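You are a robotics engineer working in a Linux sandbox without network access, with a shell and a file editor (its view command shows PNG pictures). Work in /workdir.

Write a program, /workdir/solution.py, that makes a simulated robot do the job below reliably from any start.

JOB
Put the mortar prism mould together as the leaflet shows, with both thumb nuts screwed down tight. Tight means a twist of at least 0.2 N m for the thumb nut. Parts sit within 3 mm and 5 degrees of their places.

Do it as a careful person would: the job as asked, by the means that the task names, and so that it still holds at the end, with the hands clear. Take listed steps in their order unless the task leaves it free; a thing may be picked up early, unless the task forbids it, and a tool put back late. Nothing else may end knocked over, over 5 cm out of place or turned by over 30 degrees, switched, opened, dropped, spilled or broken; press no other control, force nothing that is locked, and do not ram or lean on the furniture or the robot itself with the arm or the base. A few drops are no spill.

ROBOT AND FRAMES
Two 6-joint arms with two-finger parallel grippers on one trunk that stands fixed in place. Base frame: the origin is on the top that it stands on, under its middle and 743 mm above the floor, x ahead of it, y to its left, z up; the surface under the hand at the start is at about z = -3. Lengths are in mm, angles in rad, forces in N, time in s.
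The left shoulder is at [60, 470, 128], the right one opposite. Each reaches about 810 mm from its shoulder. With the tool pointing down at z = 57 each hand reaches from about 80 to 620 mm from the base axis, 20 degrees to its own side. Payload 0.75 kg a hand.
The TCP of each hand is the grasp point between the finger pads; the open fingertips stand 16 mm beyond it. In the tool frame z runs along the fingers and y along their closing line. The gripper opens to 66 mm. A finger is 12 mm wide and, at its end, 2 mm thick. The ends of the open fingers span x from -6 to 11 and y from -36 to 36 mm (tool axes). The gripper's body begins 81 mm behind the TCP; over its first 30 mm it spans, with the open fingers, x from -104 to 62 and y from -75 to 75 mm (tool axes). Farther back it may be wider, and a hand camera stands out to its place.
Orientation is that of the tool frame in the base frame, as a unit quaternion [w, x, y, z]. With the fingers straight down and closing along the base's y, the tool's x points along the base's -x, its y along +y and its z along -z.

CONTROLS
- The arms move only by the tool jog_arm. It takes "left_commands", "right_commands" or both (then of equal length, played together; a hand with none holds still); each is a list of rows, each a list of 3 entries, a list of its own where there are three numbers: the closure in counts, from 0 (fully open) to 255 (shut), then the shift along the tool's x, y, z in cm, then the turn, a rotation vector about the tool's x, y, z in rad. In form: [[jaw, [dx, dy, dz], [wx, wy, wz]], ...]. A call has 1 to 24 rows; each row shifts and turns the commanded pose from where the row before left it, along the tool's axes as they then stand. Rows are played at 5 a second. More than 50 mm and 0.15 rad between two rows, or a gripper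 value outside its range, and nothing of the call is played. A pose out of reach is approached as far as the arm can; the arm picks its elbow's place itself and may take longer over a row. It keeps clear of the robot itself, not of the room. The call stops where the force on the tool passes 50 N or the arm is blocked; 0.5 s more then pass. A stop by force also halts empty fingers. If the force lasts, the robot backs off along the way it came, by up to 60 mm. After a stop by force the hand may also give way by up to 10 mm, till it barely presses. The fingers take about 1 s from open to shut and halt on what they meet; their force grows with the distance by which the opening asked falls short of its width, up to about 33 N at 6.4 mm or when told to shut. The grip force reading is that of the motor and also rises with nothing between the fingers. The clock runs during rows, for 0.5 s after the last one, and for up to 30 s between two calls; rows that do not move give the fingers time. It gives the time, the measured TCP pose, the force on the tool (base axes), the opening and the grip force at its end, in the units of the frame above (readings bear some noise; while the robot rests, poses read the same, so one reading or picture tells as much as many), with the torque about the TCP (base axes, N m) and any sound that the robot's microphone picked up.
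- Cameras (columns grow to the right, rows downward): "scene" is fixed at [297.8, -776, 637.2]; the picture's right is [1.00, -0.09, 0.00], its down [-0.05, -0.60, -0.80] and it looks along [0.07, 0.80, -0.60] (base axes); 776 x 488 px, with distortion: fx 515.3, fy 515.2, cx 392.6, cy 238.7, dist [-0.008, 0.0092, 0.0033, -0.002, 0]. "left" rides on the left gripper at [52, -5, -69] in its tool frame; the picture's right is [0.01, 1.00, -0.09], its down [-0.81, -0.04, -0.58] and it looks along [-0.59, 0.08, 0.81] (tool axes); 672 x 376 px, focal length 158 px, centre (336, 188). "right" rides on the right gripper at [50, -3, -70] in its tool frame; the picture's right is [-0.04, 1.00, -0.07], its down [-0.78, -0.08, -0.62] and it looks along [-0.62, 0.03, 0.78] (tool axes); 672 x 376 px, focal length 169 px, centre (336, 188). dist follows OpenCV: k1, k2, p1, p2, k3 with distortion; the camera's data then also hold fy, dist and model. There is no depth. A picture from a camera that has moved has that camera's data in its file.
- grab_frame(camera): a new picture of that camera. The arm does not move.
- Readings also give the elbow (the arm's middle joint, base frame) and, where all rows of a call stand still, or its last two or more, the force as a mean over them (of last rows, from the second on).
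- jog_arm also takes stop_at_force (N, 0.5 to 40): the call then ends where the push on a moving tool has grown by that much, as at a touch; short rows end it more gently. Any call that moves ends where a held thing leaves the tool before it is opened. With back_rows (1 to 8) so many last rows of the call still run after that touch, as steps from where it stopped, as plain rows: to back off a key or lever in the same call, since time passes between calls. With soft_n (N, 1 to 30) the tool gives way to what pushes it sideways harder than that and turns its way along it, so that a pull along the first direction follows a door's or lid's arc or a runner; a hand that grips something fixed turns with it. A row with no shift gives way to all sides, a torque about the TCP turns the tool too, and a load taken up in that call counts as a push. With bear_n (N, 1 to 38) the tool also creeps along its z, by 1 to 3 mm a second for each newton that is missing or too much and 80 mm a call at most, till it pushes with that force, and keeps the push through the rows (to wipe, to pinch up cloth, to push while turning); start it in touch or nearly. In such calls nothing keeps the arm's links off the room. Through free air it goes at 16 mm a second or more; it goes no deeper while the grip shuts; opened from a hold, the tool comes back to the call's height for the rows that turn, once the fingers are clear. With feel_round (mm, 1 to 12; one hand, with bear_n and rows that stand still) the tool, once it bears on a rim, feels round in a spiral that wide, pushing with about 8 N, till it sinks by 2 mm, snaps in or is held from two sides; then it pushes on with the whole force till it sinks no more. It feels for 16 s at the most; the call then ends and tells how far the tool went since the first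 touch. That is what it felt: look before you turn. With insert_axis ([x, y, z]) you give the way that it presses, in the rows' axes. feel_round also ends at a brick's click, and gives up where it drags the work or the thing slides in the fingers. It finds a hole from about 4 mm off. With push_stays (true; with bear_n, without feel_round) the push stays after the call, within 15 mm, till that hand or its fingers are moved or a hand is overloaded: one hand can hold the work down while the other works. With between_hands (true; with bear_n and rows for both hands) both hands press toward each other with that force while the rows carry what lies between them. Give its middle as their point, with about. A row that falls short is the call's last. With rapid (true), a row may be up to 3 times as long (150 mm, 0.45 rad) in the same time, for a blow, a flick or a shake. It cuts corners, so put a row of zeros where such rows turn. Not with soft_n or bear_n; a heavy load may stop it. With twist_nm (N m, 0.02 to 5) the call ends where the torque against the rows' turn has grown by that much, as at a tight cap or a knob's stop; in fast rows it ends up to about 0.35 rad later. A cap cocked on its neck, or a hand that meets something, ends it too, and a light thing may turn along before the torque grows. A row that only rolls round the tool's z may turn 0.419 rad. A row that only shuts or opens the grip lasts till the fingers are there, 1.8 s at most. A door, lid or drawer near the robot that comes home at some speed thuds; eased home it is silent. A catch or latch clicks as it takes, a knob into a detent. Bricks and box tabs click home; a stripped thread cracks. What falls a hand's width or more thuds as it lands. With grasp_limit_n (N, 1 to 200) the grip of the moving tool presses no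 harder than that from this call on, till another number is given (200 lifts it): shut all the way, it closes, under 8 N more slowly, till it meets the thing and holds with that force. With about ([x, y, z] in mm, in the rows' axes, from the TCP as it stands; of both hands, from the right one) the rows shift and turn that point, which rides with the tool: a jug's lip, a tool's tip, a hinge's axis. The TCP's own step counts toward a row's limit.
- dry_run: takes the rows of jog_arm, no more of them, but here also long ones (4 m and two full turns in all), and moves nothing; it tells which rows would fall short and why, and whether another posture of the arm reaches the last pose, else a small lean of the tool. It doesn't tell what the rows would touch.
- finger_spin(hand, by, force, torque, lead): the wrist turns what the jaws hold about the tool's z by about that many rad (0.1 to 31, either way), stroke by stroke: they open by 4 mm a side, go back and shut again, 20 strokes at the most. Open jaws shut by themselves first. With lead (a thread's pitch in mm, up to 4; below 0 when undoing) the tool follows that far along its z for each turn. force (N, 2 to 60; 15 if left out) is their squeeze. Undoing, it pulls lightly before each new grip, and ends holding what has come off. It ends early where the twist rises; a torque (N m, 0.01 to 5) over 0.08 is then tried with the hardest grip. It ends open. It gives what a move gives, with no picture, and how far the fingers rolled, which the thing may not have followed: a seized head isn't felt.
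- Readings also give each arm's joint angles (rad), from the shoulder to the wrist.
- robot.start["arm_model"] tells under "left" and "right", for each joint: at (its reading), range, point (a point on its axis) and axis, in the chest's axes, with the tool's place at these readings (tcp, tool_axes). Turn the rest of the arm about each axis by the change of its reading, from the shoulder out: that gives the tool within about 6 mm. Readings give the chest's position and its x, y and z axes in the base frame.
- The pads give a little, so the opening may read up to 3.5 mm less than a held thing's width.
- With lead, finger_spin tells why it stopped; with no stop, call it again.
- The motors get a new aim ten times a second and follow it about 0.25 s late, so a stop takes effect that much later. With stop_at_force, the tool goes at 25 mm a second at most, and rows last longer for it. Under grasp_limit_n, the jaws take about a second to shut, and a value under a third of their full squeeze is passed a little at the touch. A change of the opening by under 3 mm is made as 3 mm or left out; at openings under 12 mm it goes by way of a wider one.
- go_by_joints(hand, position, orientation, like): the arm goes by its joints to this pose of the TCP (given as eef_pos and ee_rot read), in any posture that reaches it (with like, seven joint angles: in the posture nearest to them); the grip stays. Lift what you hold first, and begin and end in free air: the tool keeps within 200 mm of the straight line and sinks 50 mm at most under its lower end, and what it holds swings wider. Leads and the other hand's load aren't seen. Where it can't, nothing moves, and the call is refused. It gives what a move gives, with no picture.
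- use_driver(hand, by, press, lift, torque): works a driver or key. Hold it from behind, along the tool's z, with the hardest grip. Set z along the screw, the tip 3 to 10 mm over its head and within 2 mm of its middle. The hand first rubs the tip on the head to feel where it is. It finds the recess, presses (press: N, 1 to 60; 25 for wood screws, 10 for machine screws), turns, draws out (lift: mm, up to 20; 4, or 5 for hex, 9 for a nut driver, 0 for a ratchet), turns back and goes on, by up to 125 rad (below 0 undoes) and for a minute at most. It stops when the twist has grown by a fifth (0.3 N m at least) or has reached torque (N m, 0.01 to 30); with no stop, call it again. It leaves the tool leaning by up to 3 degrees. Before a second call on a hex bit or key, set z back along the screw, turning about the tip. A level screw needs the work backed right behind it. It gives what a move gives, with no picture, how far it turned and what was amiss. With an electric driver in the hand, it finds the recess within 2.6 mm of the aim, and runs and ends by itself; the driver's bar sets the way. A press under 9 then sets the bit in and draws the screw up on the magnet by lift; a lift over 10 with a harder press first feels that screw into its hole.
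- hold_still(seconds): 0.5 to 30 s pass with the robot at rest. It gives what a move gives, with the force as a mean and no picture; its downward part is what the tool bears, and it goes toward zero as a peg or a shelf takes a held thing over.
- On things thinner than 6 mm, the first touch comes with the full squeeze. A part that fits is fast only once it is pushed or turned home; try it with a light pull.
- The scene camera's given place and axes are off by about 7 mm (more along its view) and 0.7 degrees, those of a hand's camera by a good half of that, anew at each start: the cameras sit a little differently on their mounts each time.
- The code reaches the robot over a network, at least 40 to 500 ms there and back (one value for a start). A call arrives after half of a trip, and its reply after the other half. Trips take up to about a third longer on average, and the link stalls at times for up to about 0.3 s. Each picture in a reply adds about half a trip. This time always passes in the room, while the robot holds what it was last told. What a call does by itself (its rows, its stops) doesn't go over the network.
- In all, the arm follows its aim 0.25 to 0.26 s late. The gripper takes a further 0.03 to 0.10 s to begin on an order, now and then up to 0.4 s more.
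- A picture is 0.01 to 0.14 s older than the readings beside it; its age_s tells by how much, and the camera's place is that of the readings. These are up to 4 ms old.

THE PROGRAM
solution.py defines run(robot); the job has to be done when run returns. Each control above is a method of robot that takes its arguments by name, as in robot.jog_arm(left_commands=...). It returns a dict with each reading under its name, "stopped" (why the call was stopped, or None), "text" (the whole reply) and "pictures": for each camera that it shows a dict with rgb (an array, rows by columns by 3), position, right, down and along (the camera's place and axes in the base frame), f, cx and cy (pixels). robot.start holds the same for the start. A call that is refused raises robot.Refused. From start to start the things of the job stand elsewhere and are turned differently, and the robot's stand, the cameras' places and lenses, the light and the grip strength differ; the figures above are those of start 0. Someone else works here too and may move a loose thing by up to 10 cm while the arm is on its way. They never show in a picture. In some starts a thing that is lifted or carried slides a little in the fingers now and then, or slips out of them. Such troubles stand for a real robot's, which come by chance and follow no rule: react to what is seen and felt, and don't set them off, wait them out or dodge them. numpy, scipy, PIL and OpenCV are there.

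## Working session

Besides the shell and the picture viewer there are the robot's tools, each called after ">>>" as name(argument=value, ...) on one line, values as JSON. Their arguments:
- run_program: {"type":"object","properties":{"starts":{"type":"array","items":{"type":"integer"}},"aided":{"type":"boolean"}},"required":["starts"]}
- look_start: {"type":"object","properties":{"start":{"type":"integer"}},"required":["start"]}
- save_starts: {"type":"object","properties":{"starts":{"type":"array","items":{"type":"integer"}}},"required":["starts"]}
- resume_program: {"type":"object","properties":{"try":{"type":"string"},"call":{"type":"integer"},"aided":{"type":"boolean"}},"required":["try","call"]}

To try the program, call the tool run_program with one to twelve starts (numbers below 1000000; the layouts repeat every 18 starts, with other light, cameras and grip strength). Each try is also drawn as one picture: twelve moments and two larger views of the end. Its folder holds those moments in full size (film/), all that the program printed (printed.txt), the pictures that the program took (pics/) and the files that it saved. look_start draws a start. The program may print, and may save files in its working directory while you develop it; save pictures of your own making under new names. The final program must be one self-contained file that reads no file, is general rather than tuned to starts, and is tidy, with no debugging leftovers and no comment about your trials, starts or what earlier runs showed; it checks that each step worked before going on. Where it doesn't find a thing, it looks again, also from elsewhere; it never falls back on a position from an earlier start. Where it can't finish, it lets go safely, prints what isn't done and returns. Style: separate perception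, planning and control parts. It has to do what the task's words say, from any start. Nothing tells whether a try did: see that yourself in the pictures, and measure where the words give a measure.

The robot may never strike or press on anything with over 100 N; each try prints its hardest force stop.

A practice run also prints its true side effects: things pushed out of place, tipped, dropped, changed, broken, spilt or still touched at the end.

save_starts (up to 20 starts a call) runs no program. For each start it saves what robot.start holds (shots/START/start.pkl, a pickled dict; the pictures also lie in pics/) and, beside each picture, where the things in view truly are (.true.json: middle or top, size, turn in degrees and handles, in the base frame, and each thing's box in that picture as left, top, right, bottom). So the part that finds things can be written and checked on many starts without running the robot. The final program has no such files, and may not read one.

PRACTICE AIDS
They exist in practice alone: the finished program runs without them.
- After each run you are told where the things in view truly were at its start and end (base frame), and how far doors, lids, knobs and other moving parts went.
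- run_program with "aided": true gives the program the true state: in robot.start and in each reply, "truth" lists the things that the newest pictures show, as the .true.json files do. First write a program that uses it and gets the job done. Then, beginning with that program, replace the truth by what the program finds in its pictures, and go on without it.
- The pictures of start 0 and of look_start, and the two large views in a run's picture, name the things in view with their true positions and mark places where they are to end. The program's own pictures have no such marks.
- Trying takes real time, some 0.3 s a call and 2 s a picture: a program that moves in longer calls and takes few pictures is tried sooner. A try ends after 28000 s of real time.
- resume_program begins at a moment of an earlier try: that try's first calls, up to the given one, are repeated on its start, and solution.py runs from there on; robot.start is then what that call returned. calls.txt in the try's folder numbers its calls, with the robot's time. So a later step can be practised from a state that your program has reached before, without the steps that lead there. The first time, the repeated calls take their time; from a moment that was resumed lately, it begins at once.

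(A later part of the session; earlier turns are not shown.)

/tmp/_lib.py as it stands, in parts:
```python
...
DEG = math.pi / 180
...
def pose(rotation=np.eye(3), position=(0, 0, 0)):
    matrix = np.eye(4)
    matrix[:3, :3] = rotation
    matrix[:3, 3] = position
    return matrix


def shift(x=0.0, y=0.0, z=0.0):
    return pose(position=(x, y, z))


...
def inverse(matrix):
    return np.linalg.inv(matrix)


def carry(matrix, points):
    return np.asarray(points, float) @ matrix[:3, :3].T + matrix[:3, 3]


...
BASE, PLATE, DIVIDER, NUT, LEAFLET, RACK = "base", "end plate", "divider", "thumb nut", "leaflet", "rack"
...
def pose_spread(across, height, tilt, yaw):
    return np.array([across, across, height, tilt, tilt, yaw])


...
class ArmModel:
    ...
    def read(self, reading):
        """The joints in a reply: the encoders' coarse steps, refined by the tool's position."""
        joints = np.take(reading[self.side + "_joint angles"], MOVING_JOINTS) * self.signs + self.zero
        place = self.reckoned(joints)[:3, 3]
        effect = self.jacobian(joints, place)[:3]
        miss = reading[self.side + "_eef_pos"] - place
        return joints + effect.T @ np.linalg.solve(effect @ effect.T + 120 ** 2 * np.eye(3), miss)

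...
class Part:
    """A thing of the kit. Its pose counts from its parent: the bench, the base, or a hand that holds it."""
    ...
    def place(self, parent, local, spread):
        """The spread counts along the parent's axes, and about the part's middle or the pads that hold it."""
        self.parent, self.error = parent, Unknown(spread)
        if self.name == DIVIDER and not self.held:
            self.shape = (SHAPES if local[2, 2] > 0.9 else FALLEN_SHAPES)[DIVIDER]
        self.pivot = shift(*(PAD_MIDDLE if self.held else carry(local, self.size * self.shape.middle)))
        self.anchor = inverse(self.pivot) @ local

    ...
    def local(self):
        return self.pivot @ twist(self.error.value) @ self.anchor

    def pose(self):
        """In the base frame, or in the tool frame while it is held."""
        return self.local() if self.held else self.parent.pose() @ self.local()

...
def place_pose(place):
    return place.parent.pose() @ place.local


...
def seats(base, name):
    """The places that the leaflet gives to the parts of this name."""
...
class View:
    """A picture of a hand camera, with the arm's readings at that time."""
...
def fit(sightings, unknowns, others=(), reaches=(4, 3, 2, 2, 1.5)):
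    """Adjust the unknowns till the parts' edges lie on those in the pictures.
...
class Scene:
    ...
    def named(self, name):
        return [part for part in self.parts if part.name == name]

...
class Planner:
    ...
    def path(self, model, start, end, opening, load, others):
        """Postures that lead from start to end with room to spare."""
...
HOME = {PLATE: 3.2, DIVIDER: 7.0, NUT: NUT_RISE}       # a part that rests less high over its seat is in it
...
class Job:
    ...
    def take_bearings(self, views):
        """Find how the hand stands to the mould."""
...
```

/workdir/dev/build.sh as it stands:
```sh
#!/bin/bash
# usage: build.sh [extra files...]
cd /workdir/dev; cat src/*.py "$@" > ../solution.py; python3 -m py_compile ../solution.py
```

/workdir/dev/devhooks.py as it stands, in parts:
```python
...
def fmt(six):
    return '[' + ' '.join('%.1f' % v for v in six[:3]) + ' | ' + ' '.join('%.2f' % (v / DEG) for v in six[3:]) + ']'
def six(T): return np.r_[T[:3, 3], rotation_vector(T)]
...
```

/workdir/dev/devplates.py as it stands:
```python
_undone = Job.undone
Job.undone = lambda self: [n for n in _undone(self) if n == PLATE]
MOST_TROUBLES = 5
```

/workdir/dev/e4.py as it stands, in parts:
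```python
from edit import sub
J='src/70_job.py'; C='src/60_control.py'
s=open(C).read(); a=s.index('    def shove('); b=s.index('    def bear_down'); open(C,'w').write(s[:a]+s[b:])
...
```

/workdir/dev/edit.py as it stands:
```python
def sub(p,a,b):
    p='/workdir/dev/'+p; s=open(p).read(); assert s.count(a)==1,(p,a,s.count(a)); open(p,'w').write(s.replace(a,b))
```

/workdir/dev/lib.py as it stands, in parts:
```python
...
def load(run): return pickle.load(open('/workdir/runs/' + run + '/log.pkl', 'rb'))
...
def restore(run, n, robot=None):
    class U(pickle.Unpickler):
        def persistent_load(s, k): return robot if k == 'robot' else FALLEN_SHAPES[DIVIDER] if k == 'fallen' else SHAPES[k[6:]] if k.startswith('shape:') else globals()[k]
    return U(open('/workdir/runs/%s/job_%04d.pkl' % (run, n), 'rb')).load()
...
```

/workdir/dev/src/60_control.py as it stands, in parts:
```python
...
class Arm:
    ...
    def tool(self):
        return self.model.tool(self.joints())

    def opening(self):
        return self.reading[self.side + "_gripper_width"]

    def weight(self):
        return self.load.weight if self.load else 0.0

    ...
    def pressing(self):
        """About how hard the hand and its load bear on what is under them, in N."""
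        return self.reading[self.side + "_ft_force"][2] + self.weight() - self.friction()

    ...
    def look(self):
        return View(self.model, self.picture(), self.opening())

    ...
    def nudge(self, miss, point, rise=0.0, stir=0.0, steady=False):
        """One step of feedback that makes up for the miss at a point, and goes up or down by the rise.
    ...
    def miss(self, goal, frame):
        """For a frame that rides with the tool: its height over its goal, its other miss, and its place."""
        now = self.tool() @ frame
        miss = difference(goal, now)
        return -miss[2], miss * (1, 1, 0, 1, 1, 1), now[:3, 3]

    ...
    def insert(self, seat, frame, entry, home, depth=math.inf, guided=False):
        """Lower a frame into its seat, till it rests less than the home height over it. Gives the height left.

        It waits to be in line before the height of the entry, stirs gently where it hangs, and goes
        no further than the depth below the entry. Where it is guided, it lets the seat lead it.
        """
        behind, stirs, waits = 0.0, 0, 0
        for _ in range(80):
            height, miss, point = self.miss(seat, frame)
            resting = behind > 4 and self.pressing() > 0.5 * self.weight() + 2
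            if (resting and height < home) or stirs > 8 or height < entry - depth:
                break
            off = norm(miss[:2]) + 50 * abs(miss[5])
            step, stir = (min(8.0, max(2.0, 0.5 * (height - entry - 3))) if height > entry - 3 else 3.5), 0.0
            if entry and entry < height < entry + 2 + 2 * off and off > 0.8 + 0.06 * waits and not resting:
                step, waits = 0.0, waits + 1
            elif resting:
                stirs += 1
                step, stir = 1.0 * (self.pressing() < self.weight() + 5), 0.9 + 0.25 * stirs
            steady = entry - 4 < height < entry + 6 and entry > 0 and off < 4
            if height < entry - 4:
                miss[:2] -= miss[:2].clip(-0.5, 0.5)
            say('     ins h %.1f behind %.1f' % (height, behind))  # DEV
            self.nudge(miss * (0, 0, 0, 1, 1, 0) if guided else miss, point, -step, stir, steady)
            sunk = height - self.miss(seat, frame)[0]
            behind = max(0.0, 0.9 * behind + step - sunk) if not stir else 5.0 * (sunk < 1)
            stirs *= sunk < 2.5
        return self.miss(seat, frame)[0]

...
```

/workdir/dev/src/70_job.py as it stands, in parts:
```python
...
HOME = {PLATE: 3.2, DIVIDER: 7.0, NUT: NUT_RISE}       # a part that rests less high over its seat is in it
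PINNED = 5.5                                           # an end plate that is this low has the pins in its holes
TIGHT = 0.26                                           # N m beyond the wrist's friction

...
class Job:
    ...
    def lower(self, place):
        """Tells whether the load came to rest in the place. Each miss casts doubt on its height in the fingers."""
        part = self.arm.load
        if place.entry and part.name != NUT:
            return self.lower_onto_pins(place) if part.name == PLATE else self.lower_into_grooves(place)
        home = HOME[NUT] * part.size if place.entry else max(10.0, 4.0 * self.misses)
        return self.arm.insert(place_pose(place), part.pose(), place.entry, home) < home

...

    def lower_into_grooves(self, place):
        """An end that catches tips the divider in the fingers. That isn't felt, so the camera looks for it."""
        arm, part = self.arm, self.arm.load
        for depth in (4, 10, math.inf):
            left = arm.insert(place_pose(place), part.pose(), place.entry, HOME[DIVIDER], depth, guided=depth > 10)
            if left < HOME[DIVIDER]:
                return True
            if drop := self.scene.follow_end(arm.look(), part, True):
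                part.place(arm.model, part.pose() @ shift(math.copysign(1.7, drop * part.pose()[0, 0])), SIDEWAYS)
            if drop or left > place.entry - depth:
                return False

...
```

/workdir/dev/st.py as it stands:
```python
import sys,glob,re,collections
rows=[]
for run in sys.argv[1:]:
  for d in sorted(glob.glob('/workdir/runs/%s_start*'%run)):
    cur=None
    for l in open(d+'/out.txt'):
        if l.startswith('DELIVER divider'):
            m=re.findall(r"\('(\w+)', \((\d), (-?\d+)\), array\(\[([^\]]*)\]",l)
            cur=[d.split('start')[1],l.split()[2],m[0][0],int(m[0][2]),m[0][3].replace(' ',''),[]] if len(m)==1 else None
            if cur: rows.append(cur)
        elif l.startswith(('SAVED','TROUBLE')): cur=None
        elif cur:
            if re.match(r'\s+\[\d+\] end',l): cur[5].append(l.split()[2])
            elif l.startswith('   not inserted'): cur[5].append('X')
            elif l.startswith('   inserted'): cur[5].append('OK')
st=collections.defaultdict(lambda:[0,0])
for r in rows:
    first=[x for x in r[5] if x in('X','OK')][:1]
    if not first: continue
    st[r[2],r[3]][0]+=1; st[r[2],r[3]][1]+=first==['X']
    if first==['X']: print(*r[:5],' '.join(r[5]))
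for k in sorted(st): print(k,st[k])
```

```bash
cd /workdir/dev; cat > st3.py <<'E'
import sys,glob,re,numpy as np
for run in sys.argv[1:]:
  X=[]
  for d in sorted(glob.glob('/workdir/runs/%s_start*'%run)):
    cur=False
    for l in open(d+'/out.txt'):
        if l.startswith(('DELIVER','ROUTE')): cur=l.startswith('DELIVER end plate') and l.count('array')==1
        m=re.match(r'   left \S+ \[(\S+) (\S+) \S+ \| \S+ \S+ (\S+)\]',l)
        if m and cur: X.append([float(v) for v in m.groups()])
  print(run,len(X),np.abs(X).mean(0).round(2))
E
python3 st3.py 032 033 046; for d in ../runs/046_*; do echo ${d:17} $(grep -E '\] end ' $d/out.txt | awk '{print $3}' | grep -v '^-\?0.0$'); done
cat > t33.py <<'E'
exec(open('lib.py').read())
import re
say=lambda *a:0
# gap between the plates from the close views taken after letting each divider go
def one(run):
    ns=sorted(int(f[-8:-4]) for f in glob.glob('/workdir/runs/%s/job_*.pkl'%run)); start,log=load(run); out=[]; had=0
    for n in ns:
        job=restore(run,n); sc=job.scene; k=sum(p.fitted for p in sc.named(DIVIDER))
        if k<=had: continue
        had=k; arm=job.arm; nm,kk,r=log[n-1]
        if nm!='grab_frame': continue
        v=View(arm.model,r['pictures'][arm.side],arm.opening())
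        ps=[p for p in sc.named(PLATE)]
        for p in ps: p.place(p.parent,seats(sc.base,PLATE)[p.seat].local,pose_spread(3,0.1,0.1*DEG,3*DEG))
        shown=[sc.base]+[p for p in sc.parts if p.fitted]
        fit([(v,p) for p in shown],[v.drift]+[p.error for p in shown],sc.parts,(3,2,2,1.5,1.5))
        ps.sort(key=lambda p:p.seat); e=[p.error.value for p in ps]
        out.append('(%.1f %.2f)'%(e[0][0]-e[1][0],(e[0][5]-e[1][5])/DEG))
    print(run[9:],*out)
for r in sys.argv[1:]:
    for d in sorted(glob.glob('/workdir/runs/%s_start*'%r)): one(os.path.basename(d))
E
python3 t33.py 046 > /tmp/o1 2>&1 & python3 t33.py 033 > /tmp/o2 2>&1; wait; cat /tmp/o1 /tmp/o2
```

```text
032 24 [0.2  0.25 0.12]
033 24 [0.15 0.26 0.16]
046 12 [0.19 0.2  0.26]
143 7.75
144
145
146
147
148
143 (-0.2 0.43) (-0.7 0.86) (-0.8 0.99) (0.3 0.55)
144 (0.3 -0.50) (-0.6 0.08) (-1.0 0.07) (-0.5 -0.09)
145 (0.3 -0.16) (0.3 -0.23) (0.3 -0.55) (-0.0 -0.20)
146 (-0.6 0.19) (-0.5 0.46) (-0.3 0.25) (-0.9 0.80)
147 (-1.3 -0.30) (-0.9 -0.61) (-0.8 -0.34) (-1.1 -0.49)
148 (-0.8 0.80) (-0.4 -0.26) (-1.4 -0.05) (-0.2 0.44)
131 (0.1 0.11) (0.0 0.01) (0.3 -0.03) (0.1 0.13)
132 (-0.6 1.16) (-1.0 0.86)
133 (-0.8 -0.14) (-0.5 -0.16) (-0.6 -0.47) (0.3 -1.08)
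134 (-0.6 0.84) (-1.0 0.25) (-0.6 0.16) (-1.0 0.34)
135 (-0.9 -0.21) (-0.9 -0.18) (-1.1 0.62) (-1.7 -0.00)
136 (0.6 0.28) (-0.7 0.44) (-0.6 -0.16) (-0.4 -0.09)
137 (-0.7 0.09) (-0.1 -0.28) (-0.6 -0.11) (-0.1 -0.10)
138 (0.1 -0.12) (0.2 -0.19) (-0.2 -0.17) (-0.6 -0.17)
139 (0.9 0.35) (-1.3 -0.03) (-1.0 0.64) (-1.5 0.44)
140 (0.1 1.69) (-0.2 0.55) (0.0 0.88) (-0.1 0.88)
141 (-1.0 0.93) (0.6 1.81) (-0.6 0.40) (-1.0 -0.53)
142 (-0.5 -0.81) (-0.4 -0.69) (-0.3 -0.25) (-0.5 -0.28)
```

```bash
cd /workdir/dev; cat > devprobe2.py <<'E'
def _lop(self, place):
    arm, part = self.arm, self.arm.load
    frame, seat, home = part.pose(), place_pose(place), HOME[PLATE] * self.scene.size
    arm.insert(seat, frame, place.entry, home, depth=place.entry - 9)
    while arm.miss(seat, frame)[0] > 4.2: arm.nudge(np.zeros(6), seat[:3, 3], -1.2, steady=True)
    lead = arm.wrist_lead; t0 = arm.tool()
    for push in (0, 4.5, 9, -4.5, -9, -9, 4.5, 9, 9, 0):
        arm.nudge(np.r_[push * seat[:3, 0], 0, 0, 0], seat[:3, 3], steady=True); arm.wrist_lead = lead
        view = arm.look(); self.take_bearings([view])
        p = Part(PLATE, self.scene.scale, self.scene.base, shift(z=arm.miss(seat, frame)[0] - 1) @ place.local, pose_spread(3, 1.0, 1 * DEG, 3 * DEG))
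        fit([(view, p)], [p.error], (), (4, 3, 2, 1.5))
        d = inverse(place.local) @ p.local()
        say('PROBE', push, 'h %.1f' % arm.miss(seat, frame)[0], 'tool %.2f' % ((arm.tool() - place_pose(place))[:3, 3] @ seat[:3, 0]), 'top x %.2f' % (carry(d, (-25, 0, 40))[0] + 25), fmt(six(d)), np.round(arm.reading[arm.side + '_ft_force']))
    return arm.insert(seat, frame, place.entry, home, guided=True) < home
Job.lower_onto_pins = _lop
E
./build.sh devhooks.py devrun.py devplates.py devprobe2.py
```

```text
(no output)
```

>>> run_program(starts=[147])

```text
start 147: the program ran to its end; ended at 325 s after 204 calls; force stops 0; side effects: none; picture: runs/047_start147/film.png
truly, at the start (base frame, mm): mould base middle [370.0, 0.0, 17.0], turned 169.0 degrees; end plate middle [352.0, -238.0, 21.0], turned -96.0 degrees; end plate middle [347.0, -408.0, 21.0], turned 132.0 degrees; mould divider middle [313.0, 348.0, 30.0], turned 3.0 degrees; mould divider middle [315.0, 300.0, 30.0], turned 3.0 degrees; mould divider middle [318.0, 252.0, 30.0], turned 3.0 degrees; mould divider middle [320.0, 203.0, 30.0], turned 3.0 degrees; thumb nut middle [500.0, 276.0, 18.0], turned -27.0 degrees; thumb nut middle [539.0, 382.0, 13.0], turned -109.0 degrees; leaflet middle [689.0, 110.0, 129.0], turned -82.0 degrees
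truly, at the end (base frame, mm): mould base middle [370.0, 0.0, 17.0], turned 169.0 degrees; end plate middle [265.0, 21.0, 36.0], turned 170.0 degrees; end plate middle [476.0, -21.0, 36.0], turned -10.0 degrees; mould divider middle [313.0, 348.0, 30.0], turned 3.0 degrees; mould divider middle [315.0, 300.0, 30.0], turned 3.0 degrees; mould divider middle [318.0, 252.0, 30.0], turned 3.0 degrees; mould divider middle [320.0, 203.0, 30.0], turned 3.0 degrees; thumb nut middle [500.0, 276.0, 18.0], turned -27.0 degrees; thumb nut middle [539.0, 382.0, 13.0], turned -109.0 degrees
END True []
```

```bash
cd /workdir/runs; grep -E 'PROBE|inserted' 047*/out.txt
```

```text
PROBE 0 h 3.5 tool -26.79 top x -0.08 [0.1 0.4 3.5 | 0.16 -0.29 -0.63] [ 1.  2. -1.]
PROBE 4.5 h 3.4 tool -27.08 top x -0.17 [0.3 0.4 3.4 | 0.06 -0.73 -0.51] [ 2.  2. -4.]
PROBE 9 h 4.0 tool -27.79 top x -1.02 [0.2 0.4 3.8 | -0.45 -1.72 -0.77] [ 6.  4. -5.]
PROBE -4.5 h 3.0 tool -26.89 top x -0.02 [0.4 0.3 2.8 | -0.41 -0.61 0.13] [ 3.  1. -3.]
PROBE -9 h 1.2 tool -26.74 top x 0.45 [0.1 -0.1 1.4 | -0.09 0.42 0.48] [1. 2. 1.]
PROBE -9 h 0.8 tool -26.75 top x 0.29 [0.2 -0.3 1.5 | -0.06 0.09 0.48] [-2.  0.  2.]
PROBE 4.5 h 1.2 tool -26.65 top x 0.37 [0.2 -0.1 1.4 | -0.10 0.31 0.48] [-1.  0. -4.]
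PROBE 9 h 2.7 tool -26.86 top x -0.32 [0.2 0.3 2.3 | -0.39 -0.82 0.29] [ 1. -0. -4.]
PROBE 9 h 3.4 tool -27.54 top x -0.99 [0.4 0.3 3.1 | -0.80 -1.99 0.23] [ 4.  0. -4.]
PROBE 0 h 3.5 tool -27.71 top x -0.98 [0.3 0.4 2.9 | -0.81 -1.78 0.23] [ 0. -2. -3.]
   inserted 1.3
PROBE 0 h 3.5 tool -28.01 top x -1.19 [-1.3 -0.4 3.0 | 2.01 0.22 -0.05] [-4. -1. -4.]
PROBE 4.5 h 3.1 tool -27.91 top x -1.31 [-1.0 -0.5 2.5 | 1.15 -0.44 0.42] [-3. -1. -2.]
PROBE 9 h 2.0 tool -28.15 top x -1.90 [-0.8 -0.5 1.4 | 0.28 -1.61 0.62] [-4. -1.  0.]
PROBE -4.5 h 2.3 tool -27.86 top x -1.57 [-0.8 -0.4 1.6 | 0.40 -1.07 0.67] [ 2.  5. -5.]
PROBE -9 h 2.2 tool -28.18 top x -1.36 [-1.1 -0.6 1.6 | 0.98 -0.39 0.48] [ 5.  8. -8.]
PROBE -9 h 2.1 tool -27.71 top x -0.70 [-1.0 -0.6 1.8 | 1.24 0.47 0.48] [ 9. 10. -8.]
PROBE 4.5 h 1.6 tool -27.74 top x -1.27 [-0.8 -0.4 0.8 | 0.46 -0.67 0.66] [ 5.  5. -1.]
PROBE 9 h 1.8 tool -27.94 top x -1.12 [-0.7 0.0 1.1 | 0.04 -0.64 0.76] [2. 3. 5.]
PROBE 9 h 2.4 tool -27.89 top x -1.32 [-0.8 0.0 1.3 | -0.01 -0.75 0.75] [-2. -1.  5.]
PROBE 0 h 2.1 tool -28.15 top x -1.56 [-0.8 -0.1 1.3 | 0.13 -1.06 0.73] [-0.  1. -0.]
   inserted 0.9
```

```bash
cd /workdir/dev; cat > e5.py <<'E'
from edit import sub
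J='src/70_job.py'
s=open(J).read(); a=s.index("        part = self.arm.load\n        if place.entry and part.name != NUT"); b=s.index('    def lower_into_grooves')
s=s[:a]+'''        part, seat = self.arm.load, place_pose(place)
        if part.name == DIVIDER and place.entry:
            return self.lower_into_grooves(place)
        home = HOME[part.name] * part.size if place.entry else max(10.0, 4.0 * self.misses)
        return self.arm.insert(seat @ shift(OUTWARD * (part.name == PLATE)), part.pose(), place.entry, home) < home

'''+s[b:]
open(J,'w').write(s)
sub(J,'''PINNED = 5.5                                           # an end plate that is this low has the pins in its holes
''','''OUTWARD = 0.8                                          # so set, the end plates leave their play to the dividers
''')
E
PYTHONPATH=. python3 e5.py; ./build.sh devhooks.py devrun.py; sed -n '/^SAVED 133/,/TROUBLE 1358/p' ../runs/033_start132/out.txt | cut -c1-170 | tail -5;  grep -B22 'TROUBLE 1358' ../runs/033_start132/out.txt | cut -c1-200
```

```text
  [174] end -10.75
  [175] load 0.30 [3.5 1.3 -10.2 | 0.17 -0.00 -0.40] 9.2
       nudge [2.5 -0.8 -0.0 | -0.03 -0.06 -0.42] rise -14.0 stir 0.0 z 34.8 press 0.1 [0.4 0.9 0.8] [ 8.  4. 12.  0. 13. 22.]
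       nudge [1.0 -1.1 -0.0 | -0.03 0.51 0.02] rise -11.7 stir 0.0 z 33.3 press 27.9 [0.2 0.5 0.3] [  4.  27.  25.   4. -13.  18.]
  [176] end -5.0
  [177] load 0.40 [1.6 0.0 -4.7 | -0.00 -0.00 0.20] 9.2
     ins h 29.6 behind 0.0
       nudge [-1.1 -0.7 -0.0 | 0.17 1.11 0.36] rise -8.0 stir 0.0 z 29.4 press 28.0 [0.1 0.6 0.2] [-2. 34. 34. 10. -2.  9.]
     ins h 25.7 behind 4.1
       nudge [-0.7 0.6 -0.0 | 0.78 0.82 0.19] rise -0.0 stir 1.1 z 26.9 press 24.8 [0.6 0.2 0.2] [ 3. 25. 30. 13. -3. 11.]
     ins h 23.3 behind 0.0
       nudge [-0.7 4.7 -0.0 | 1.35 0.14 0.34] rise -8.0 stir 0.0 z 21.1 press 28.6 [0.6 0.5 0.5] [ 6. 32. 34. 22. -9.  8.]
     ins h 17.5 behind 2.2
       nudge [-0.1 4.9 -0.0 | 1.17 -0.36 0.07] rise -7.3 stir 0.0 z 13.0 press 28.8 [0.3 0.8 0.8] [ 10.  30.  34.  25. -11.   7.]
     ins h 9.5 behind 1.2
       nudge [1.2 4.7 -0.0 | 0.97 -0.77 0.14] rise -3.2 stir 0.0 z 7.6 press 27.9 [0.1 0.9 0.9] [ 14.  26.  32.  21. -16.  10.]
     ins h 4.0 behind 0.0
       nudge [2.2 2.6 -0.0 | 0.37 -1.00 0.14] rise -2.0 stir 0.0 z 7.1 press 41.5 [0.1 0.4 1. ] [ 17.  32.  31.  20. -29.  11.]
     ins h 3.5 behind 1.5
       nudge [2.1 2.6 -0.0 | 0.25 -0.83 0.08] rise -2.0 stir 0.0 z 7.2 press 47.3 [0.2 0.1 0.7] [ 19.  40.  32.  19. -40.  13.]
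     ins h 3.6 behind 3.5
   #1358 jog_arm stopped in row 1 (right hand): the force on the tool passed its limit at 54 N (the readings are from after the stop); the commanded pose is now the measured one ['stops so far: 1, the
TROUBLE 1358 the right arm was stopped in row 1 (right hand): the force on the tool passed its limit at 54 N (the readings are from after the stop); the commanded pose is now the measured one
```

```bash
cd /workdir/dev; grep -n 'OUTWARD\|PINNED\|lower_onto' src/*.py; cat > e6.py <<'E'
from edit import sub
sub('src/60_control.py','''            resting = behind > 4 and self.pressing() > 0.5 * self.weight() + 2
''','''            resting = self.pressing() > 0.5 * self.weight() + (2 if behind > 4 else 13)
''')
E
PYTHONPATH=. python3 e6.py; ./build.sh devhooks.py devrun.py
```

```text
src/70_job.py:9:OUTWARD = 0.8                                          # so set, the end plates leave their play to the dividers
src/70_job.py:245:        return self.arm.insert(seat @ shift(OUTWARD * (part.name == PLATE)), part.pose(), place.entry, home) < home
```

>>> run_program(starts=[149,150,151,152,153,154,155,156,157,158,159,160])

```text
start 149: the program ran to its end; ended at 1333 s after 857 calls; force stops 0; side effects: none; picture: runs/048_start149/film.png
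truly, at the start (base frame, mm): mould base middle [243.0, -6.0, 11.0], turned 85.0 degrees; end plate middle [392.0, -238.0, 15.0], turned -17.0 degrees; end plate middle [150.0, -265.0, 15.0], turned -21.0 degrees; mould divider middle [327.0, 367.0, 25.0], turned -5.0 degrees; mould divider middle [323.0, 319.0, 25.0], turned -5.0 degrees; mould divider middle [319.0, 271.0, 25.0], turned -5.0 degrees; mould divider middle [315.0, 223.0, 25.0], turned -5.0 degrees; thumb nut middle [423.0, 27.0, 8.0], turned 95.0 degrees; thumb nut middle [552.0, 422.0, 7.0], turned -144.0 degrees; leaflet middle [592.0, -122.0, 123.0], turned -98.0 degrees
truly, at the end (base frame, mm): mould base middle [243.0, -6.0, 11.0], turned 85.0 degrees; end plate middle [253.0, 102.0, 30.0], turned 85.0 degrees; end plate middle [233.0, -113.0, 30.0], turned -95.0 degrees; mould divider middle [217.0, -3.0, 30.0], turned 85.0 degrees; mould divider middle [269.0, -7.0, 30.0], turned 85.0 degrees; mould divider middle [321.0, -12.0, 30.0], turned 85.0 degrees; mould divider middle [165.0, 2.0, 30.0], turned -95.0 degrees; thumb nut middle [232.0, -121.0, 42.0], turned -111.0 degrees; thumb nut middle [254.0, 110.0, 42.0], turned -106.0 degrees
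END True []

start 150: the program ran to its end; ended at 1873 s after 1222 calls; force stops 0; side effects: none; picture: runs/048_start150/film.png
truly, at the start (base frame, mm): mould base middle [389.0, -25.0, 10.0], turned -20.0 degrees; end plate middle [193.0, -268.0, 14.0], turned 61.0 degrees; end plate middle [332.0, -429.0, 14.0], turned -103.0 degrees; mould divider middle [322.0, 276.0, 22.0], turned 2.0 degrees; mould divider middle [323.0, 232.0, 22.0], turned 2.0 degrees; mould divider middle [325.0, 189.0, 22.0], turned 2.0 degrees; mould divider middle [326.0, 145.0, 22.0], turned 2.0 degrees; thumb nut middle [245.0, 337.0, 7.0], turned 140.0 degrees; thumb nut middle [431.0, 360.0, 7.0], turned -163.0 degrees; leaflet middle [686.0, -170.0, 119.0], turned -79.0 degrees
truly, at the end (base frame, mm): mould base middle [389.0, -24.0, 10.0], turned -20.0 degrees; end plate middle [297.0, 9.0, 27.0], turned 160.0 degrees; end plate middle [481.0, -58.0, 27.0], turned -19.0 degrees; mould divider middle [413.0, 43.0, 27.0], turned 160.0 degrees; mould divider middle [397.0, -2.0, 27.0], turned 160.0 degrees; mould divider middle [381.0, -47.0, 27.0], turned 160.0 degrees; mould divider middle [364.0, -92.0, 27.0], turned 160.0 degrees; thumb nut middle [290.0, 11.0, 38.0], turned 145.0 degrees; thumb nut middle [489.0, -60.0, 38.0], turned -89.0 degrees
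Trouble: the right arm was stopped in row 1 (right hand): the held thing left the tool; the commanded pose is now the measured one.
Trouble: the left arm doesn't follow its aim.
Trouble: the right arm was stopped in row 5 (right hand): the held thing left the tool; the commanded pose is now the measured one.
END True []

start 151: the program ran to its end; ended at 1453 s after 1201 calls; force stops 0; side effects: none; picture: runs/048_start151/film.png
truly, at the start (base frame, mm): mould base middle [344.0, -39.0, 14.0], turned -38.0 degrees; end plate middle [366.0, -302.0, 17.0], turned -105.0 degrees; end plate middle [205.0, -437.0, 17.0], turned 178.0 degrees; mould divider middle [229.0, 270.0, 26.0], turned 5.0 degrees; mould divider middle [228.0, 228.0, 26.0], turned 5.0 degrees; mould divider middle [232.0, 184.0, 26.0], turned 5.0 degrees; mould divider middle [236.0, 140.0, 26.0], turned 5.0 degrees; thumb nut middle [382.0, 298.0, 16.0], turned -21.0 degrees; thumb nut middle [250.0, 339.0, 11.0], turned 34.0 degrees; leaflet middle [643.0, -139.0, 127.0], turned -87.0 degrees
truly, at the end (base frame, mm): mould base middle [344.0, -39.0, 14.0], turned -38.0 degrees; end plate middle [421.0, -99.0, 31.0], turned -38.0 degrees; end plate middle [267.0, 21.0, 31.0], turned 142.0 degrees; mould divider middle [300.0, -96.0, 31.0], turned 142.0 degrees; mould divider middle [329.0, -58.0, 31.0], turned -38.0 degrees; mould divider middle [358.0, -20.0, 31.0], turned 142.0 degrees; mould divider middle [388.0, 17.0, 31.0], turned 142.0 degrees; thumb nut middle [427.0, -104.0, 42.0], turned 61.0 degrees; thumb nut middle [261.0, 26.0, 42.0], turned -158.0 degrees
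Trouble: the divider doesn't go into its place.
Trouble: the right arm was stopped in row 5 (right hand): the held thing left the tool; the commanded pose is now the measured one.
END True []

start 152: the program ran to its end; ended at 1057 s after 837 calls; force stops 0; side effects: none; picture: runs/048_start152/film.png
truly, at the start (base frame, mm): mould base middle [310.0, -62.0, 9.0], turned -37.0 degrees; end plate middle [335.0, -291.0, 13.0], turned -86.0 degrees; end plate middle [352.0, -382.0, 13.0], turned -50.0 degrees; mould divider middle [306.0, 283.0, 21.0], turned 0.0 degrees; mould divider middle [311.0, 236.0, 21.0], turned 0.0 degrees; mould divider middle [311.0, 190.0, 21.0], turned 0.0 degrees; mould divider middle [311.0, 145.0, 21.0], turned 0.0 degrees; thumb nut middle [501.0, 132.0, 5.0], turned 39.0 degrees; thumb nut middle [383.0, 337.0, 5.0], turned 8.0 degrees; leaflet middle [663.0, -16.0, 123.0], turned -83.0 degrees
truly, at the end (base frame, mm): mould base middle [310.0, -62.0, 9.0], turned -37.0 degrees; end plate middle [391.0, -123.0, 26.0], turned -37.0 degrees; end plate middle [228.0, -1.0, 26.0], turned 143.0 degrees; mould divider middle [354.0, -2.0, 26.0], turned 143.0 degrees; mould divider middle [325.0, -42.0, 26.0], turned 143.0 degrees; mould divider middle [295.0, -82.0, 26.0], turned 143.0 degrees; mould divider middle [265.0, -121.0, 26.0], turned -37.0 degrees; thumb nut middle [398.0, -128.0, 38.0], turned 38.0 degrees; thumb nut middle [221.0, 4.0, 38.0], turned 61.0 degrees
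END True []

start 153: the program ran to its end; ended at 1590 s after 1170 calls; force stops 0; side effects: none; picture: runs/048_start153/film.png
truly, at the start (base frame, mm): mould base middle [314.0, -98.0, 11.0], turned 85.0 degrees; end plate middle [261.0, -304.0, 16.0], turned 97.0 degrees; end plate middle [268.0, -402.0, 16.0], turned -86.0 degrees; mould divider middle [224.0, 273.0, 25.0], turned 2.0 degrees; mould divider middle [232.0, 225.0, 25.0], turned 2.0 degrees; mould divider middle [228.0, 174.0, 25.0], turned 2.0 degrees; mould divider middle [230.0, 125.0, 25.0], turned 2.0 degrees; thumb nut middle [400.0, 84.0, 8.0], turned 8.0 degrees; thumb nut middle [177.0, 305.0, 12.0], turned 85.0 degrees; leaflet middle [630.0, 33.0, 124.0], turned -87.0 degrees
truly, at the end (base frame, mm): mould base middle [314.0, -98.0, 11.0], turned 85.0 degrees; end plate middle [324.0, 12.0, 31.0], turned 85.0 degrees; end plate middle [303.0, -208.0, 31.0], turned -95.0 degrees; mould divider middle [233.0, -91.0, 31.0], turned 85.0 degrees; mould divider middle [340.0, -101.0, 31.0], turned -95.0 degrees; mould divider middle [286.0, -96.0, 31.0], turned 85.0 degrees; mould divider middle [394.0, -106.0, 31.0], turned -95.0 degrees; thumb nut middle [324.0, 21.0, 43.0], turned 34.0 degrees; thumb nut middle [303.0, -217.0, 43.0], turned 109.0 degrees
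Trouble: the end plate isn't where it was.
END True []

start 154: the program ran to its end; ended at 1145 s after 859 calls; force stops 0; side effects: none; picture: runs/048_start154/film.png
truly, at the start (base frame, mm): mould base middle [291.0, 0.0, 12.0], turned 178.0 degrees; end plate middle [400.0, -176.0, 16.0], turned 110.0 degrees; end plate middle [159.0, -232.0, 16.0], turned -166.0 degrees; mould divider middle [304.0, 351.0, 25.0], turned -3.0 degrees; mould divider middle [302.0, 304.0, 25.0], turned -3.0 degrees; mould divider middle [299.0, 258.0, 25.0], turned -3.0 degrees; mould divider middle [297.0, 211.0, 25.0], turned -3.0 degrees; thumb nut middle [227.0, 409.0, 9.0], turned 82.0 degrees; thumb nut middle [509.0, 249.0, 9.0], turned -2.0 degrees; leaflet middle [659.0, -59.0, 126.0], turned -99.0 degrees
truly, at the end (base frame, mm): mould base middle [291.0, 0.0, 12.0], turned 179.0 degrees; end plate middle [395.0, -2.0, 30.0], turned -2.0 degrees; end plate middle [187.0, 3.0, 30.0], turned 178.0 degrees; mould divider middle [290.0, -25.0, 30.0], turned 178.0 degrees; mould divider middle [288.0, -75.0, 30.0], turned 179.0 degrees; mould divider middle [293.0, 76.0, 30.0], turned 179.0 degrees; mould divider middle [292.0, 25.0, 30.0], turned 178.0 degrees; thumb nut middle [179.0, 3.0, 42.0], turned -13.0 degrees; thumb nut middle [403.0, -3.0, 42.0], turned 11.0 degrees
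END True []

start 155: the program ran to its end; ended at 1316 s after 912 calls; force stops 0; side effects: none; picture: runs/048_start155/film.png
truly, at the start (base frame, mm): mould base middle [163.0, -27.0, 9.0], turned -92.0 degrees; end plate middle [207.0, -253.0, 12.0], turned -113.0 degrees; end plate middle [362.0, -289.0, 12.0], turned -59.0 degrees; mould divider middle [190.0, 293.0, 21.0], turned 1.0 degrees; mould divider middle [191.0, 249.0, 21.0], turned 1.0 degrees; mould divider middle [192.0, 205.0, 21.0], turned 1.0 degrees; mould divider middle [193.0, 161.0, 21.0], turned 1.0 degrees; thumb nut middle [294.0, 397.0, 5.0], turned -110.0 degrees; thumb nut middle [364.0, 229.0, 10.0], turned 1.0 degrees; leaflet middle [573.0, -26.0, 124.0], turned -83.0 degrees
truly, at the end (base frame, mm): mould base middle [163.0, -27.0, 9.0], turned -92.0 degrees; end plate middle [167.0, 71.0, 26.0], turned 88.0 degrees; end plate middle [159.0, -125.0, 26.0], turned -92.0 degrees; mould divider middle [92.0, -25.0, 26.0], turned -92.0 degrees; mould divider middle [187.0, -28.0, 26.0], turned -92.0 degrees; mould divider middle [139.0, -26.0, 26.0], turned -92.0 degrees; mould divider middle [234.0, -30.0, 26.0], turned 88.0 degrees; thumb nut middle [167.0, 78.0, 37.0], turned 92.0 degrees; thumb nut middle [159.0, -133.0, 37.0], turned 83.0 degrees
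Trouble: the thumb nut isn't where it was.
END True []

start 156: the program ran to its end; ended at 1879 s after 1151 calls; force stops 0; side effects: none; picture: runs/048_start156/film.png
truly, at the start (base frame, mm): mould base middle [408.0, -160.0, 16.0], turned -87.0 degrees; end plate middle [357.0, -385.0, 20.0], turned -83.0 degrees; end plate middle [264.0, -519.0, 20.0], turned -52.0 degrees; mould divider middle [302.0, 212.0, 29.0], turned 2.0 degrees; mould divider middle [304.0, 164.0, 29.0], turned 2.0 degrees; mould divider middle [306.0, 116.0, 29.0], turned 2.0 degrees; mould divider middle [308.0, 69.0, 29.0], turned 2.0 degrees; thumb nut middle [183.0, 330.0, 13.0], turned 35.0 degrees; thumb nut middle [577.0, 134.0, 13.0], turned 27.0 degrees; leaflet middle [668.0, -157.0, 143.0], turned -77.0 degrees
truly, at the end (base frame, mm): mould base middle [407.0, -160.0, 16.0], turned -87.0 degrees; end plate middle [413.0, -266.0, 35.0], turned -87.0 degrees; end plate middle [401.0, -54.0, 35.0], turned 93.0 degrees; mould divider middle [330.0, -165.0, 35.0], turned -87.0 degrees; mould divider middle [381.0, -162.0, 35.0], turned 93.0 degrees; mould divider middle [433.0, -159.0, 35.0], turned 93.0 degrees; mould divider middle [484.0, -156.0, 35.0], turned 93.0 degrees; thumb nut middle [414.0, -275.0, 47.0], turned -177.0 degrees; thumb nut middle [401.0, -45.0, 47.0], turned 3.0 degrees
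END True []

start 157: the program ran to its end; ended at 1926 s after 1339 calls; force stops 0; side effects: none; picture: runs/048_start157/film.png
truly, at the start (base frame, mm): mould base middle [356.0, -118.0, 15.0], turned 90.0 degrees; end plate middle [246.0, -352.0, 19.0], turned -73.0 degrees; end plate middle [372.0, -435.0, 19.0], turned 105.0 degrees; mould divider middle [212.0, 229.0, 28.0], turned 3.0 degrees; mould divider middle [214.0, 181.0, 28.0], turned 3.0 degrees; mould divider middle [217.0, 134.0, 28.0], turned 3.0 degrees; mould divider middle [220.0, 86.0, 28.0], turned 3.0 degrees; thumb nut middle [371.0, 84.0, 21.0], turned 98.0 degrees; thumb nut middle [366.0, 176.0, 21.0], turned 125.0 degrees; leaflet middle [587.0, -106.0, 141.0], turned -87.0 degrees
truly, at the end (base frame, mm): mould base middle [356.0, -118.0, 15.0], turned 90.0 degrees; end plate middle [356.0, -225.0, 34.0], turned -90.0 degrees; end plate middle [356.0, -12.0, 34.0], turned 90.0 degrees; mould divider middle [434.0, -119.0, 34.0], turned -90.0 degrees; mould divider middle [278.0, -119.0, 34.0], turned -90.0 degrees; mould divider middle [330.0, -119.0, 34.0], turned 90.0 degrees; mould divider middle [382.0, -119.0, 34.0], turned -90.0 degrees; thumb nut middle [356.0, -234.0, 46.0], turned 131.0 degrees; thumb nut middle [356.0, -3.0, 46.0], turned -140.0 degrees
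Trouble: the right arm was stopped in row 1 (right hand): the held thing left the tool; the commanded pose is now the measured one.
Trouble: the right arm was stopped in row 1 (right hand): the held thing left the tool; the commanded pose is now the measured one.
Trouble: the right arm was stopped in row 1 (right hand): the held thing left the tool; the commanded pose is now the measured one.
Trouble: the right arm was stopped in row 1 (right hand): the held thing left the tool; the commanded pose is now the measured one.
Trouble: the divider doesn't go into its place.
END True []

start 158: the program ran to its end; ended at 1087 s after 882 calls; force stops 0; side effects: none; picture: runs/048_start158/film.png
truly, at the start (base frame, mm): mould base middle [227.0, 18.0, 11.0], turned 77.0 degrees; end plate middle [479.0, -145.0, 15.0], turned -43.0 degrees; end plate middle [337.0, -269.0, 15.0], turned 133.0 degrees; mould divider middle [287.0, 361.0, 23.0], turned 6.0 degrees; mould divider middle [292.0, 318.0, 23.0], turned 6.0 degrees; mould divider middle [296.0, 276.0, 23.0], turned 6.0 degrees; mould divider middle [301.0, 233.0, 23.0], turned 6.0 degrees; thumb nut middle [475.0, 303.0, 8.0], turned -7.0 degrees; thumb nut middle [438.0, 208.0, 12.0], turned -78.0 degrees; leaflet middle [698.0, 80.0, 121.0], turned -85.0 degrees
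truly, at the end (base frame, mm): mould base middle [228.0, 18.0, 11.0], turned 77.0 degrees; end plate middle [250.0, 111.0, 28.0], turned 77.0 degrees; end plate middle [206.0, -75.0, 28.0], turned -103.0 degrees; mould divider middle [296.0, 3.0, 28.0], turned 77.0 degrees; mould divider middle [205.0, 24.0, 28.0], turned 77.0 degrees; mould divider middle [251.0, 13.0, 28.0], turned 77.0 degrees; mould divider middle [160.0, 35.0, 28.0], turned -103.0 degrees; thumb nut middle [204.0, -82.0, 39.0], turned 84.0 degrees; thumb nut middle [251.0, 119.0, 39.0], turned -112.0 degrees
END True []

start 159: the program ran to its end; ended at 1107 s after 909 calls; force stops 0; side effects: none; picture: runs/048_start159/film.png
truly, at the start (base frame, mm): mould base middle [194.0, -84.0, 12.0], turned 97.0 degrees; end plate middle [504.0, -34.0, 16.0], turned 39.0 degrees; end plate middle [210.0, -348.0, 16.0], turned -147.0 degrees; mould divider middle [278.0, 318.0, 24.0], turned 2.0 degrees; mould divider middle [287.0, 274.0, 24.0], turned 1.0 degrees; mould divider middle [288.0, 229.0, 24.0], turned 1.0 degrees; mould divider middle [289.0, 185.0, 24.0], turned 1.0 degrees; thumb nut middle [487.0, 283.0, 9.0], turned 41.0 degrees; thumb nut middle [288.0, 382.0, 9.0], turned 99.0 degrees; leaflet middle [674.0, -71.0, 123.0], turned -88.0 degrees
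truly, at the end (base frame, mm): mould base middle [194.0, -83.0, 12.0], turned 98.0 degrees; end plate middle [181.0, 15.0, 29.0], turned 98.0 degrees; end plate middle [207.0, -182.0, 29.0], turned -82.0 degrees; mould divider middle [266.0, -73.0, 29.0], turned 98.0 degrees; mould divider middle [218.0, -80.0, 29.0], turned 98.0 degrees; mould divider middle [170.0, -86.0, 29.0], turned 98.0 degrees; mould divider middle [122.0, -93.0, 29.0], turned 98.0 degrees; thumb nut middle [180.0, 23.0, 41.0], turned 128.0 degrees; thumb nut middle [208.0, -190.0, 41.0], turned -27.0 degrees
Trouble: the end plate isn't where it was.
END True []

start 160: the program ran to its end; ended at 1099 s after 871 calls; force stops 0; side effects: none; picture: runs/048_start160/film.png
truly, at the start (base frame, mm): mould base middle [225.0, 64.0, 14.0], turned -169.0 degrees; end plate middle [442.0, -191.0, 18.0], turned -56.0 degrees; end plate middle [268.0, -259.0, 18.0], turned -175.0 degrees; mould divider middle [301.0, 385.0, 27.0], turned 1.0 degrees; mould divider middle [301.0, 339.0, 27.0], turned 1.0 degrees; mould divider middle [302.0, 294.0, 27.0], turned 1.0 degrees; mould divider middle [314.0, 247.0, 27.0], turned 1.0 degrees; thumb nut middle [480.0, 431.0, 11.0], turned 144.0 degrees; thumb nut middle [452.0, -10.0, 11.0], turned 135.0 degrees; leaflet middle [607.0, 141.0, 124.0], turned -95.0 degrees
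truly, at the end (base frame, mm): mould base middle [225.0, 63.0, 14.0], turned -169.0 degrees; end plate middle [325.0, 84.0, 32.0], turned 11.0 degrees; end plate middle [125.0, 44.0, 32.0], turned -168.0 degrees; mould divider middle [230.0, 40.0, 32.0], turned -169.0 degrees; mould divider middle [240.0, -9.0, 32.0], turned -169.0 degrees; mould divider middle [219.0, 88.0, 32.0], turned 11.0 degrees; mould divider middle [209.0, 137.0, 32.0], turned 12.0 degrees; thumb nut middle [333.0, 85.0, 44.0], turned -10.0 degrees; thumb nut middle [117.0, 42.0, 44.0], turned 89.0 degrees
END True []
```

```bash
cd /workdir/dev; python3 st.py 048; python3 t30.py 048
```

```text
149 593 left 20 215.,-3.,3. -2.0 9.75 X -0.0 -0.0 OK
149 675 left 20 268.,-6.,3. 4.0 X -0.0 -0.0 OK
150 805 left 20 415.,43.,6. 7.0 X -6.25 X 0.0 0.0 OK
150 1042 left 40 365.,-91.,6. -5.5 X
151 740 left 20 387.,20.,8. 3.25 3.75 X 0.0 -0.0 OK
151 878 left 30 300.,-93.,8. 12.75 17.25 X
151 1128 left 20 389.,18.,8. -3.75 X 0.0 0.0 OK
155 724 left 0 136.,-24.,4. 3.25 X -0.0 -0.0 OK
156 1053 right 20 490.,-159.,9. -4.25 X 8.0 X -0.0 -0.0 OK
157 847 right 10 280.,-117.,9. -7.75 X 4.5 X -9.75 X
159 683 left -10 123.,-91.,5. 4.75 X 6.25 X -0.0 0.0 OK
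('left', -10) [3, 1]
('left', 0) [3, 1]
('left', 10) [7, 0]
('left', 20) [18, 5]
('left', 30) [5, 1]
('left', 40) [2, 1]
('right', 10) [10, 1]
('right', 20) [5, 1]
149 size 1.048 -0.42 -0.74 -1.07 -1.40 yaw  0.27 -0.09 y 0.4 0.4 o Xo Xo o
150 size 0.950  0.46 -0.09 -0.65 -1.20 yaw  0.72  0.05 y -0.7 -0.4 Xo o o XXo
151 size 0.950 -2.04 -1.70 -1.35 -1.01 yaw -0.43 -0.02 y 0.2 -0.0 XoXo o oo Xo
152 size 0.993 -0.37 -0.37 -0.37 -0.36 yaw  0.07  0.07 y 0.1 0.4 o o o o
153 size 1.073 -0.26 -0.16 -0.06  0.03 yaw -0.08  0.03 y 0.1 0.6 o o o o
154 size 1.011 -0.44 -0.35 -0.26 -0.17 yaw -0.37 -0.26 y -0.4 -0.3 o o o o
155 size 0.950  0.00 -0.01 -0.02 -0.04 yaw  0.01 -0.01 y 0.5 0.5 o o Xo o
156 size 1.034 -1.23 -0.69 -0.15  0.40 yaw -0.30  0.29 y 1.0 0.4 XXo o o o
157 size 1.035 -0.48 -0.30 -0.12  0.05 yaw -0.08  0.11 y -0.5 -0.5 XXXo o o o
158 size 0.929 -1.31 -1.34 -1.37 -1.40 yaw -0.01 -0.05 y -0.4 -0.5 o o o o
159 size 0.965 -2.03 -1.38 -0.73 -0.08 yaw -0.20  0.57 y 0.4 0.5 XXo o o o
160 size 0.994  0.20 -0.19 -0.58 -0.96 yaw  0.26 -0.18 y -0.8 -0.4 o o o o
```

```bash
cd /workdir/dev; mkdir -p keep; cp -r src keep/src_048; ls; wc -l src/*; cat build.sh; grep -n '# DEV' src/*.py | wc -l
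```

```text
aided.py
an2.py
an3.py
an4.py
an5.py
an6.py
bench.py
bm.py
brief.sh
build.sh
cache0.py
cb.py
cm.py
col0.py
col1.py
col2.py
data.py
devdrop.py
devhooks.py
devplates.py
devprobe.py
devprobe2.py
devrun.py
devtrial.py
dims.py
div0.py
dr.sh
e1.py
e2.py
e3.py
e4.py
e5.py
e6.py
e7.py
e8.py
edit.py
err.py
exp1.py
exp2.py
exp3.py
exp_div.py
explib.py
fing.py
fing2.py
fit0.py
fit_005_start18.pkl
fit_005_start7.pkl
fit_005_start9.pkl
gam.py
jl.py
jl2.py
keep
layouts.py
lead0.py
lead1.py
lib.py
mont2.py
montage.py
mv.py
nut0.py
nut1.py
nut2.py
nut3.py
off1.py
off2.py
plan0.py
plot.py
rect.py
sag.py
src
st.py
st2.py
st3.py
sum.sh
surv0.py
surv1.py
t1.py
t10.py
t11.py
t12.py
t13.py
t14.py
t15.py
t16.py
t17.py
t18.py
t19.py
t2.py
t20.py
t21.py
t22.py
t3.py
t30.py
t31.py
t32.py
t33.py
t4.py
t5.py
t6.py
t7.py
t8.py
t9.py
tj.py
top0.py
tq.py
tr.py
trial.txt
trial_out.txt
vis0.py
    99 src/00_head.py
   242 src/10_shapes.py
   237 src/20_model.py
   304 src/30_view.py
   122 src/35_search.py
   380 src/40_scene.py
   316 src/50_plan.py
   257 src/60_control.py
   488 src/70_job.py
  2445 total
#!/bin/bash
# usage: build.sh [extra files...]
cd /workdir/dev; cat src/*.py "$@" > ../solution.py; python3 -m py_compile ../solution.py
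32
```

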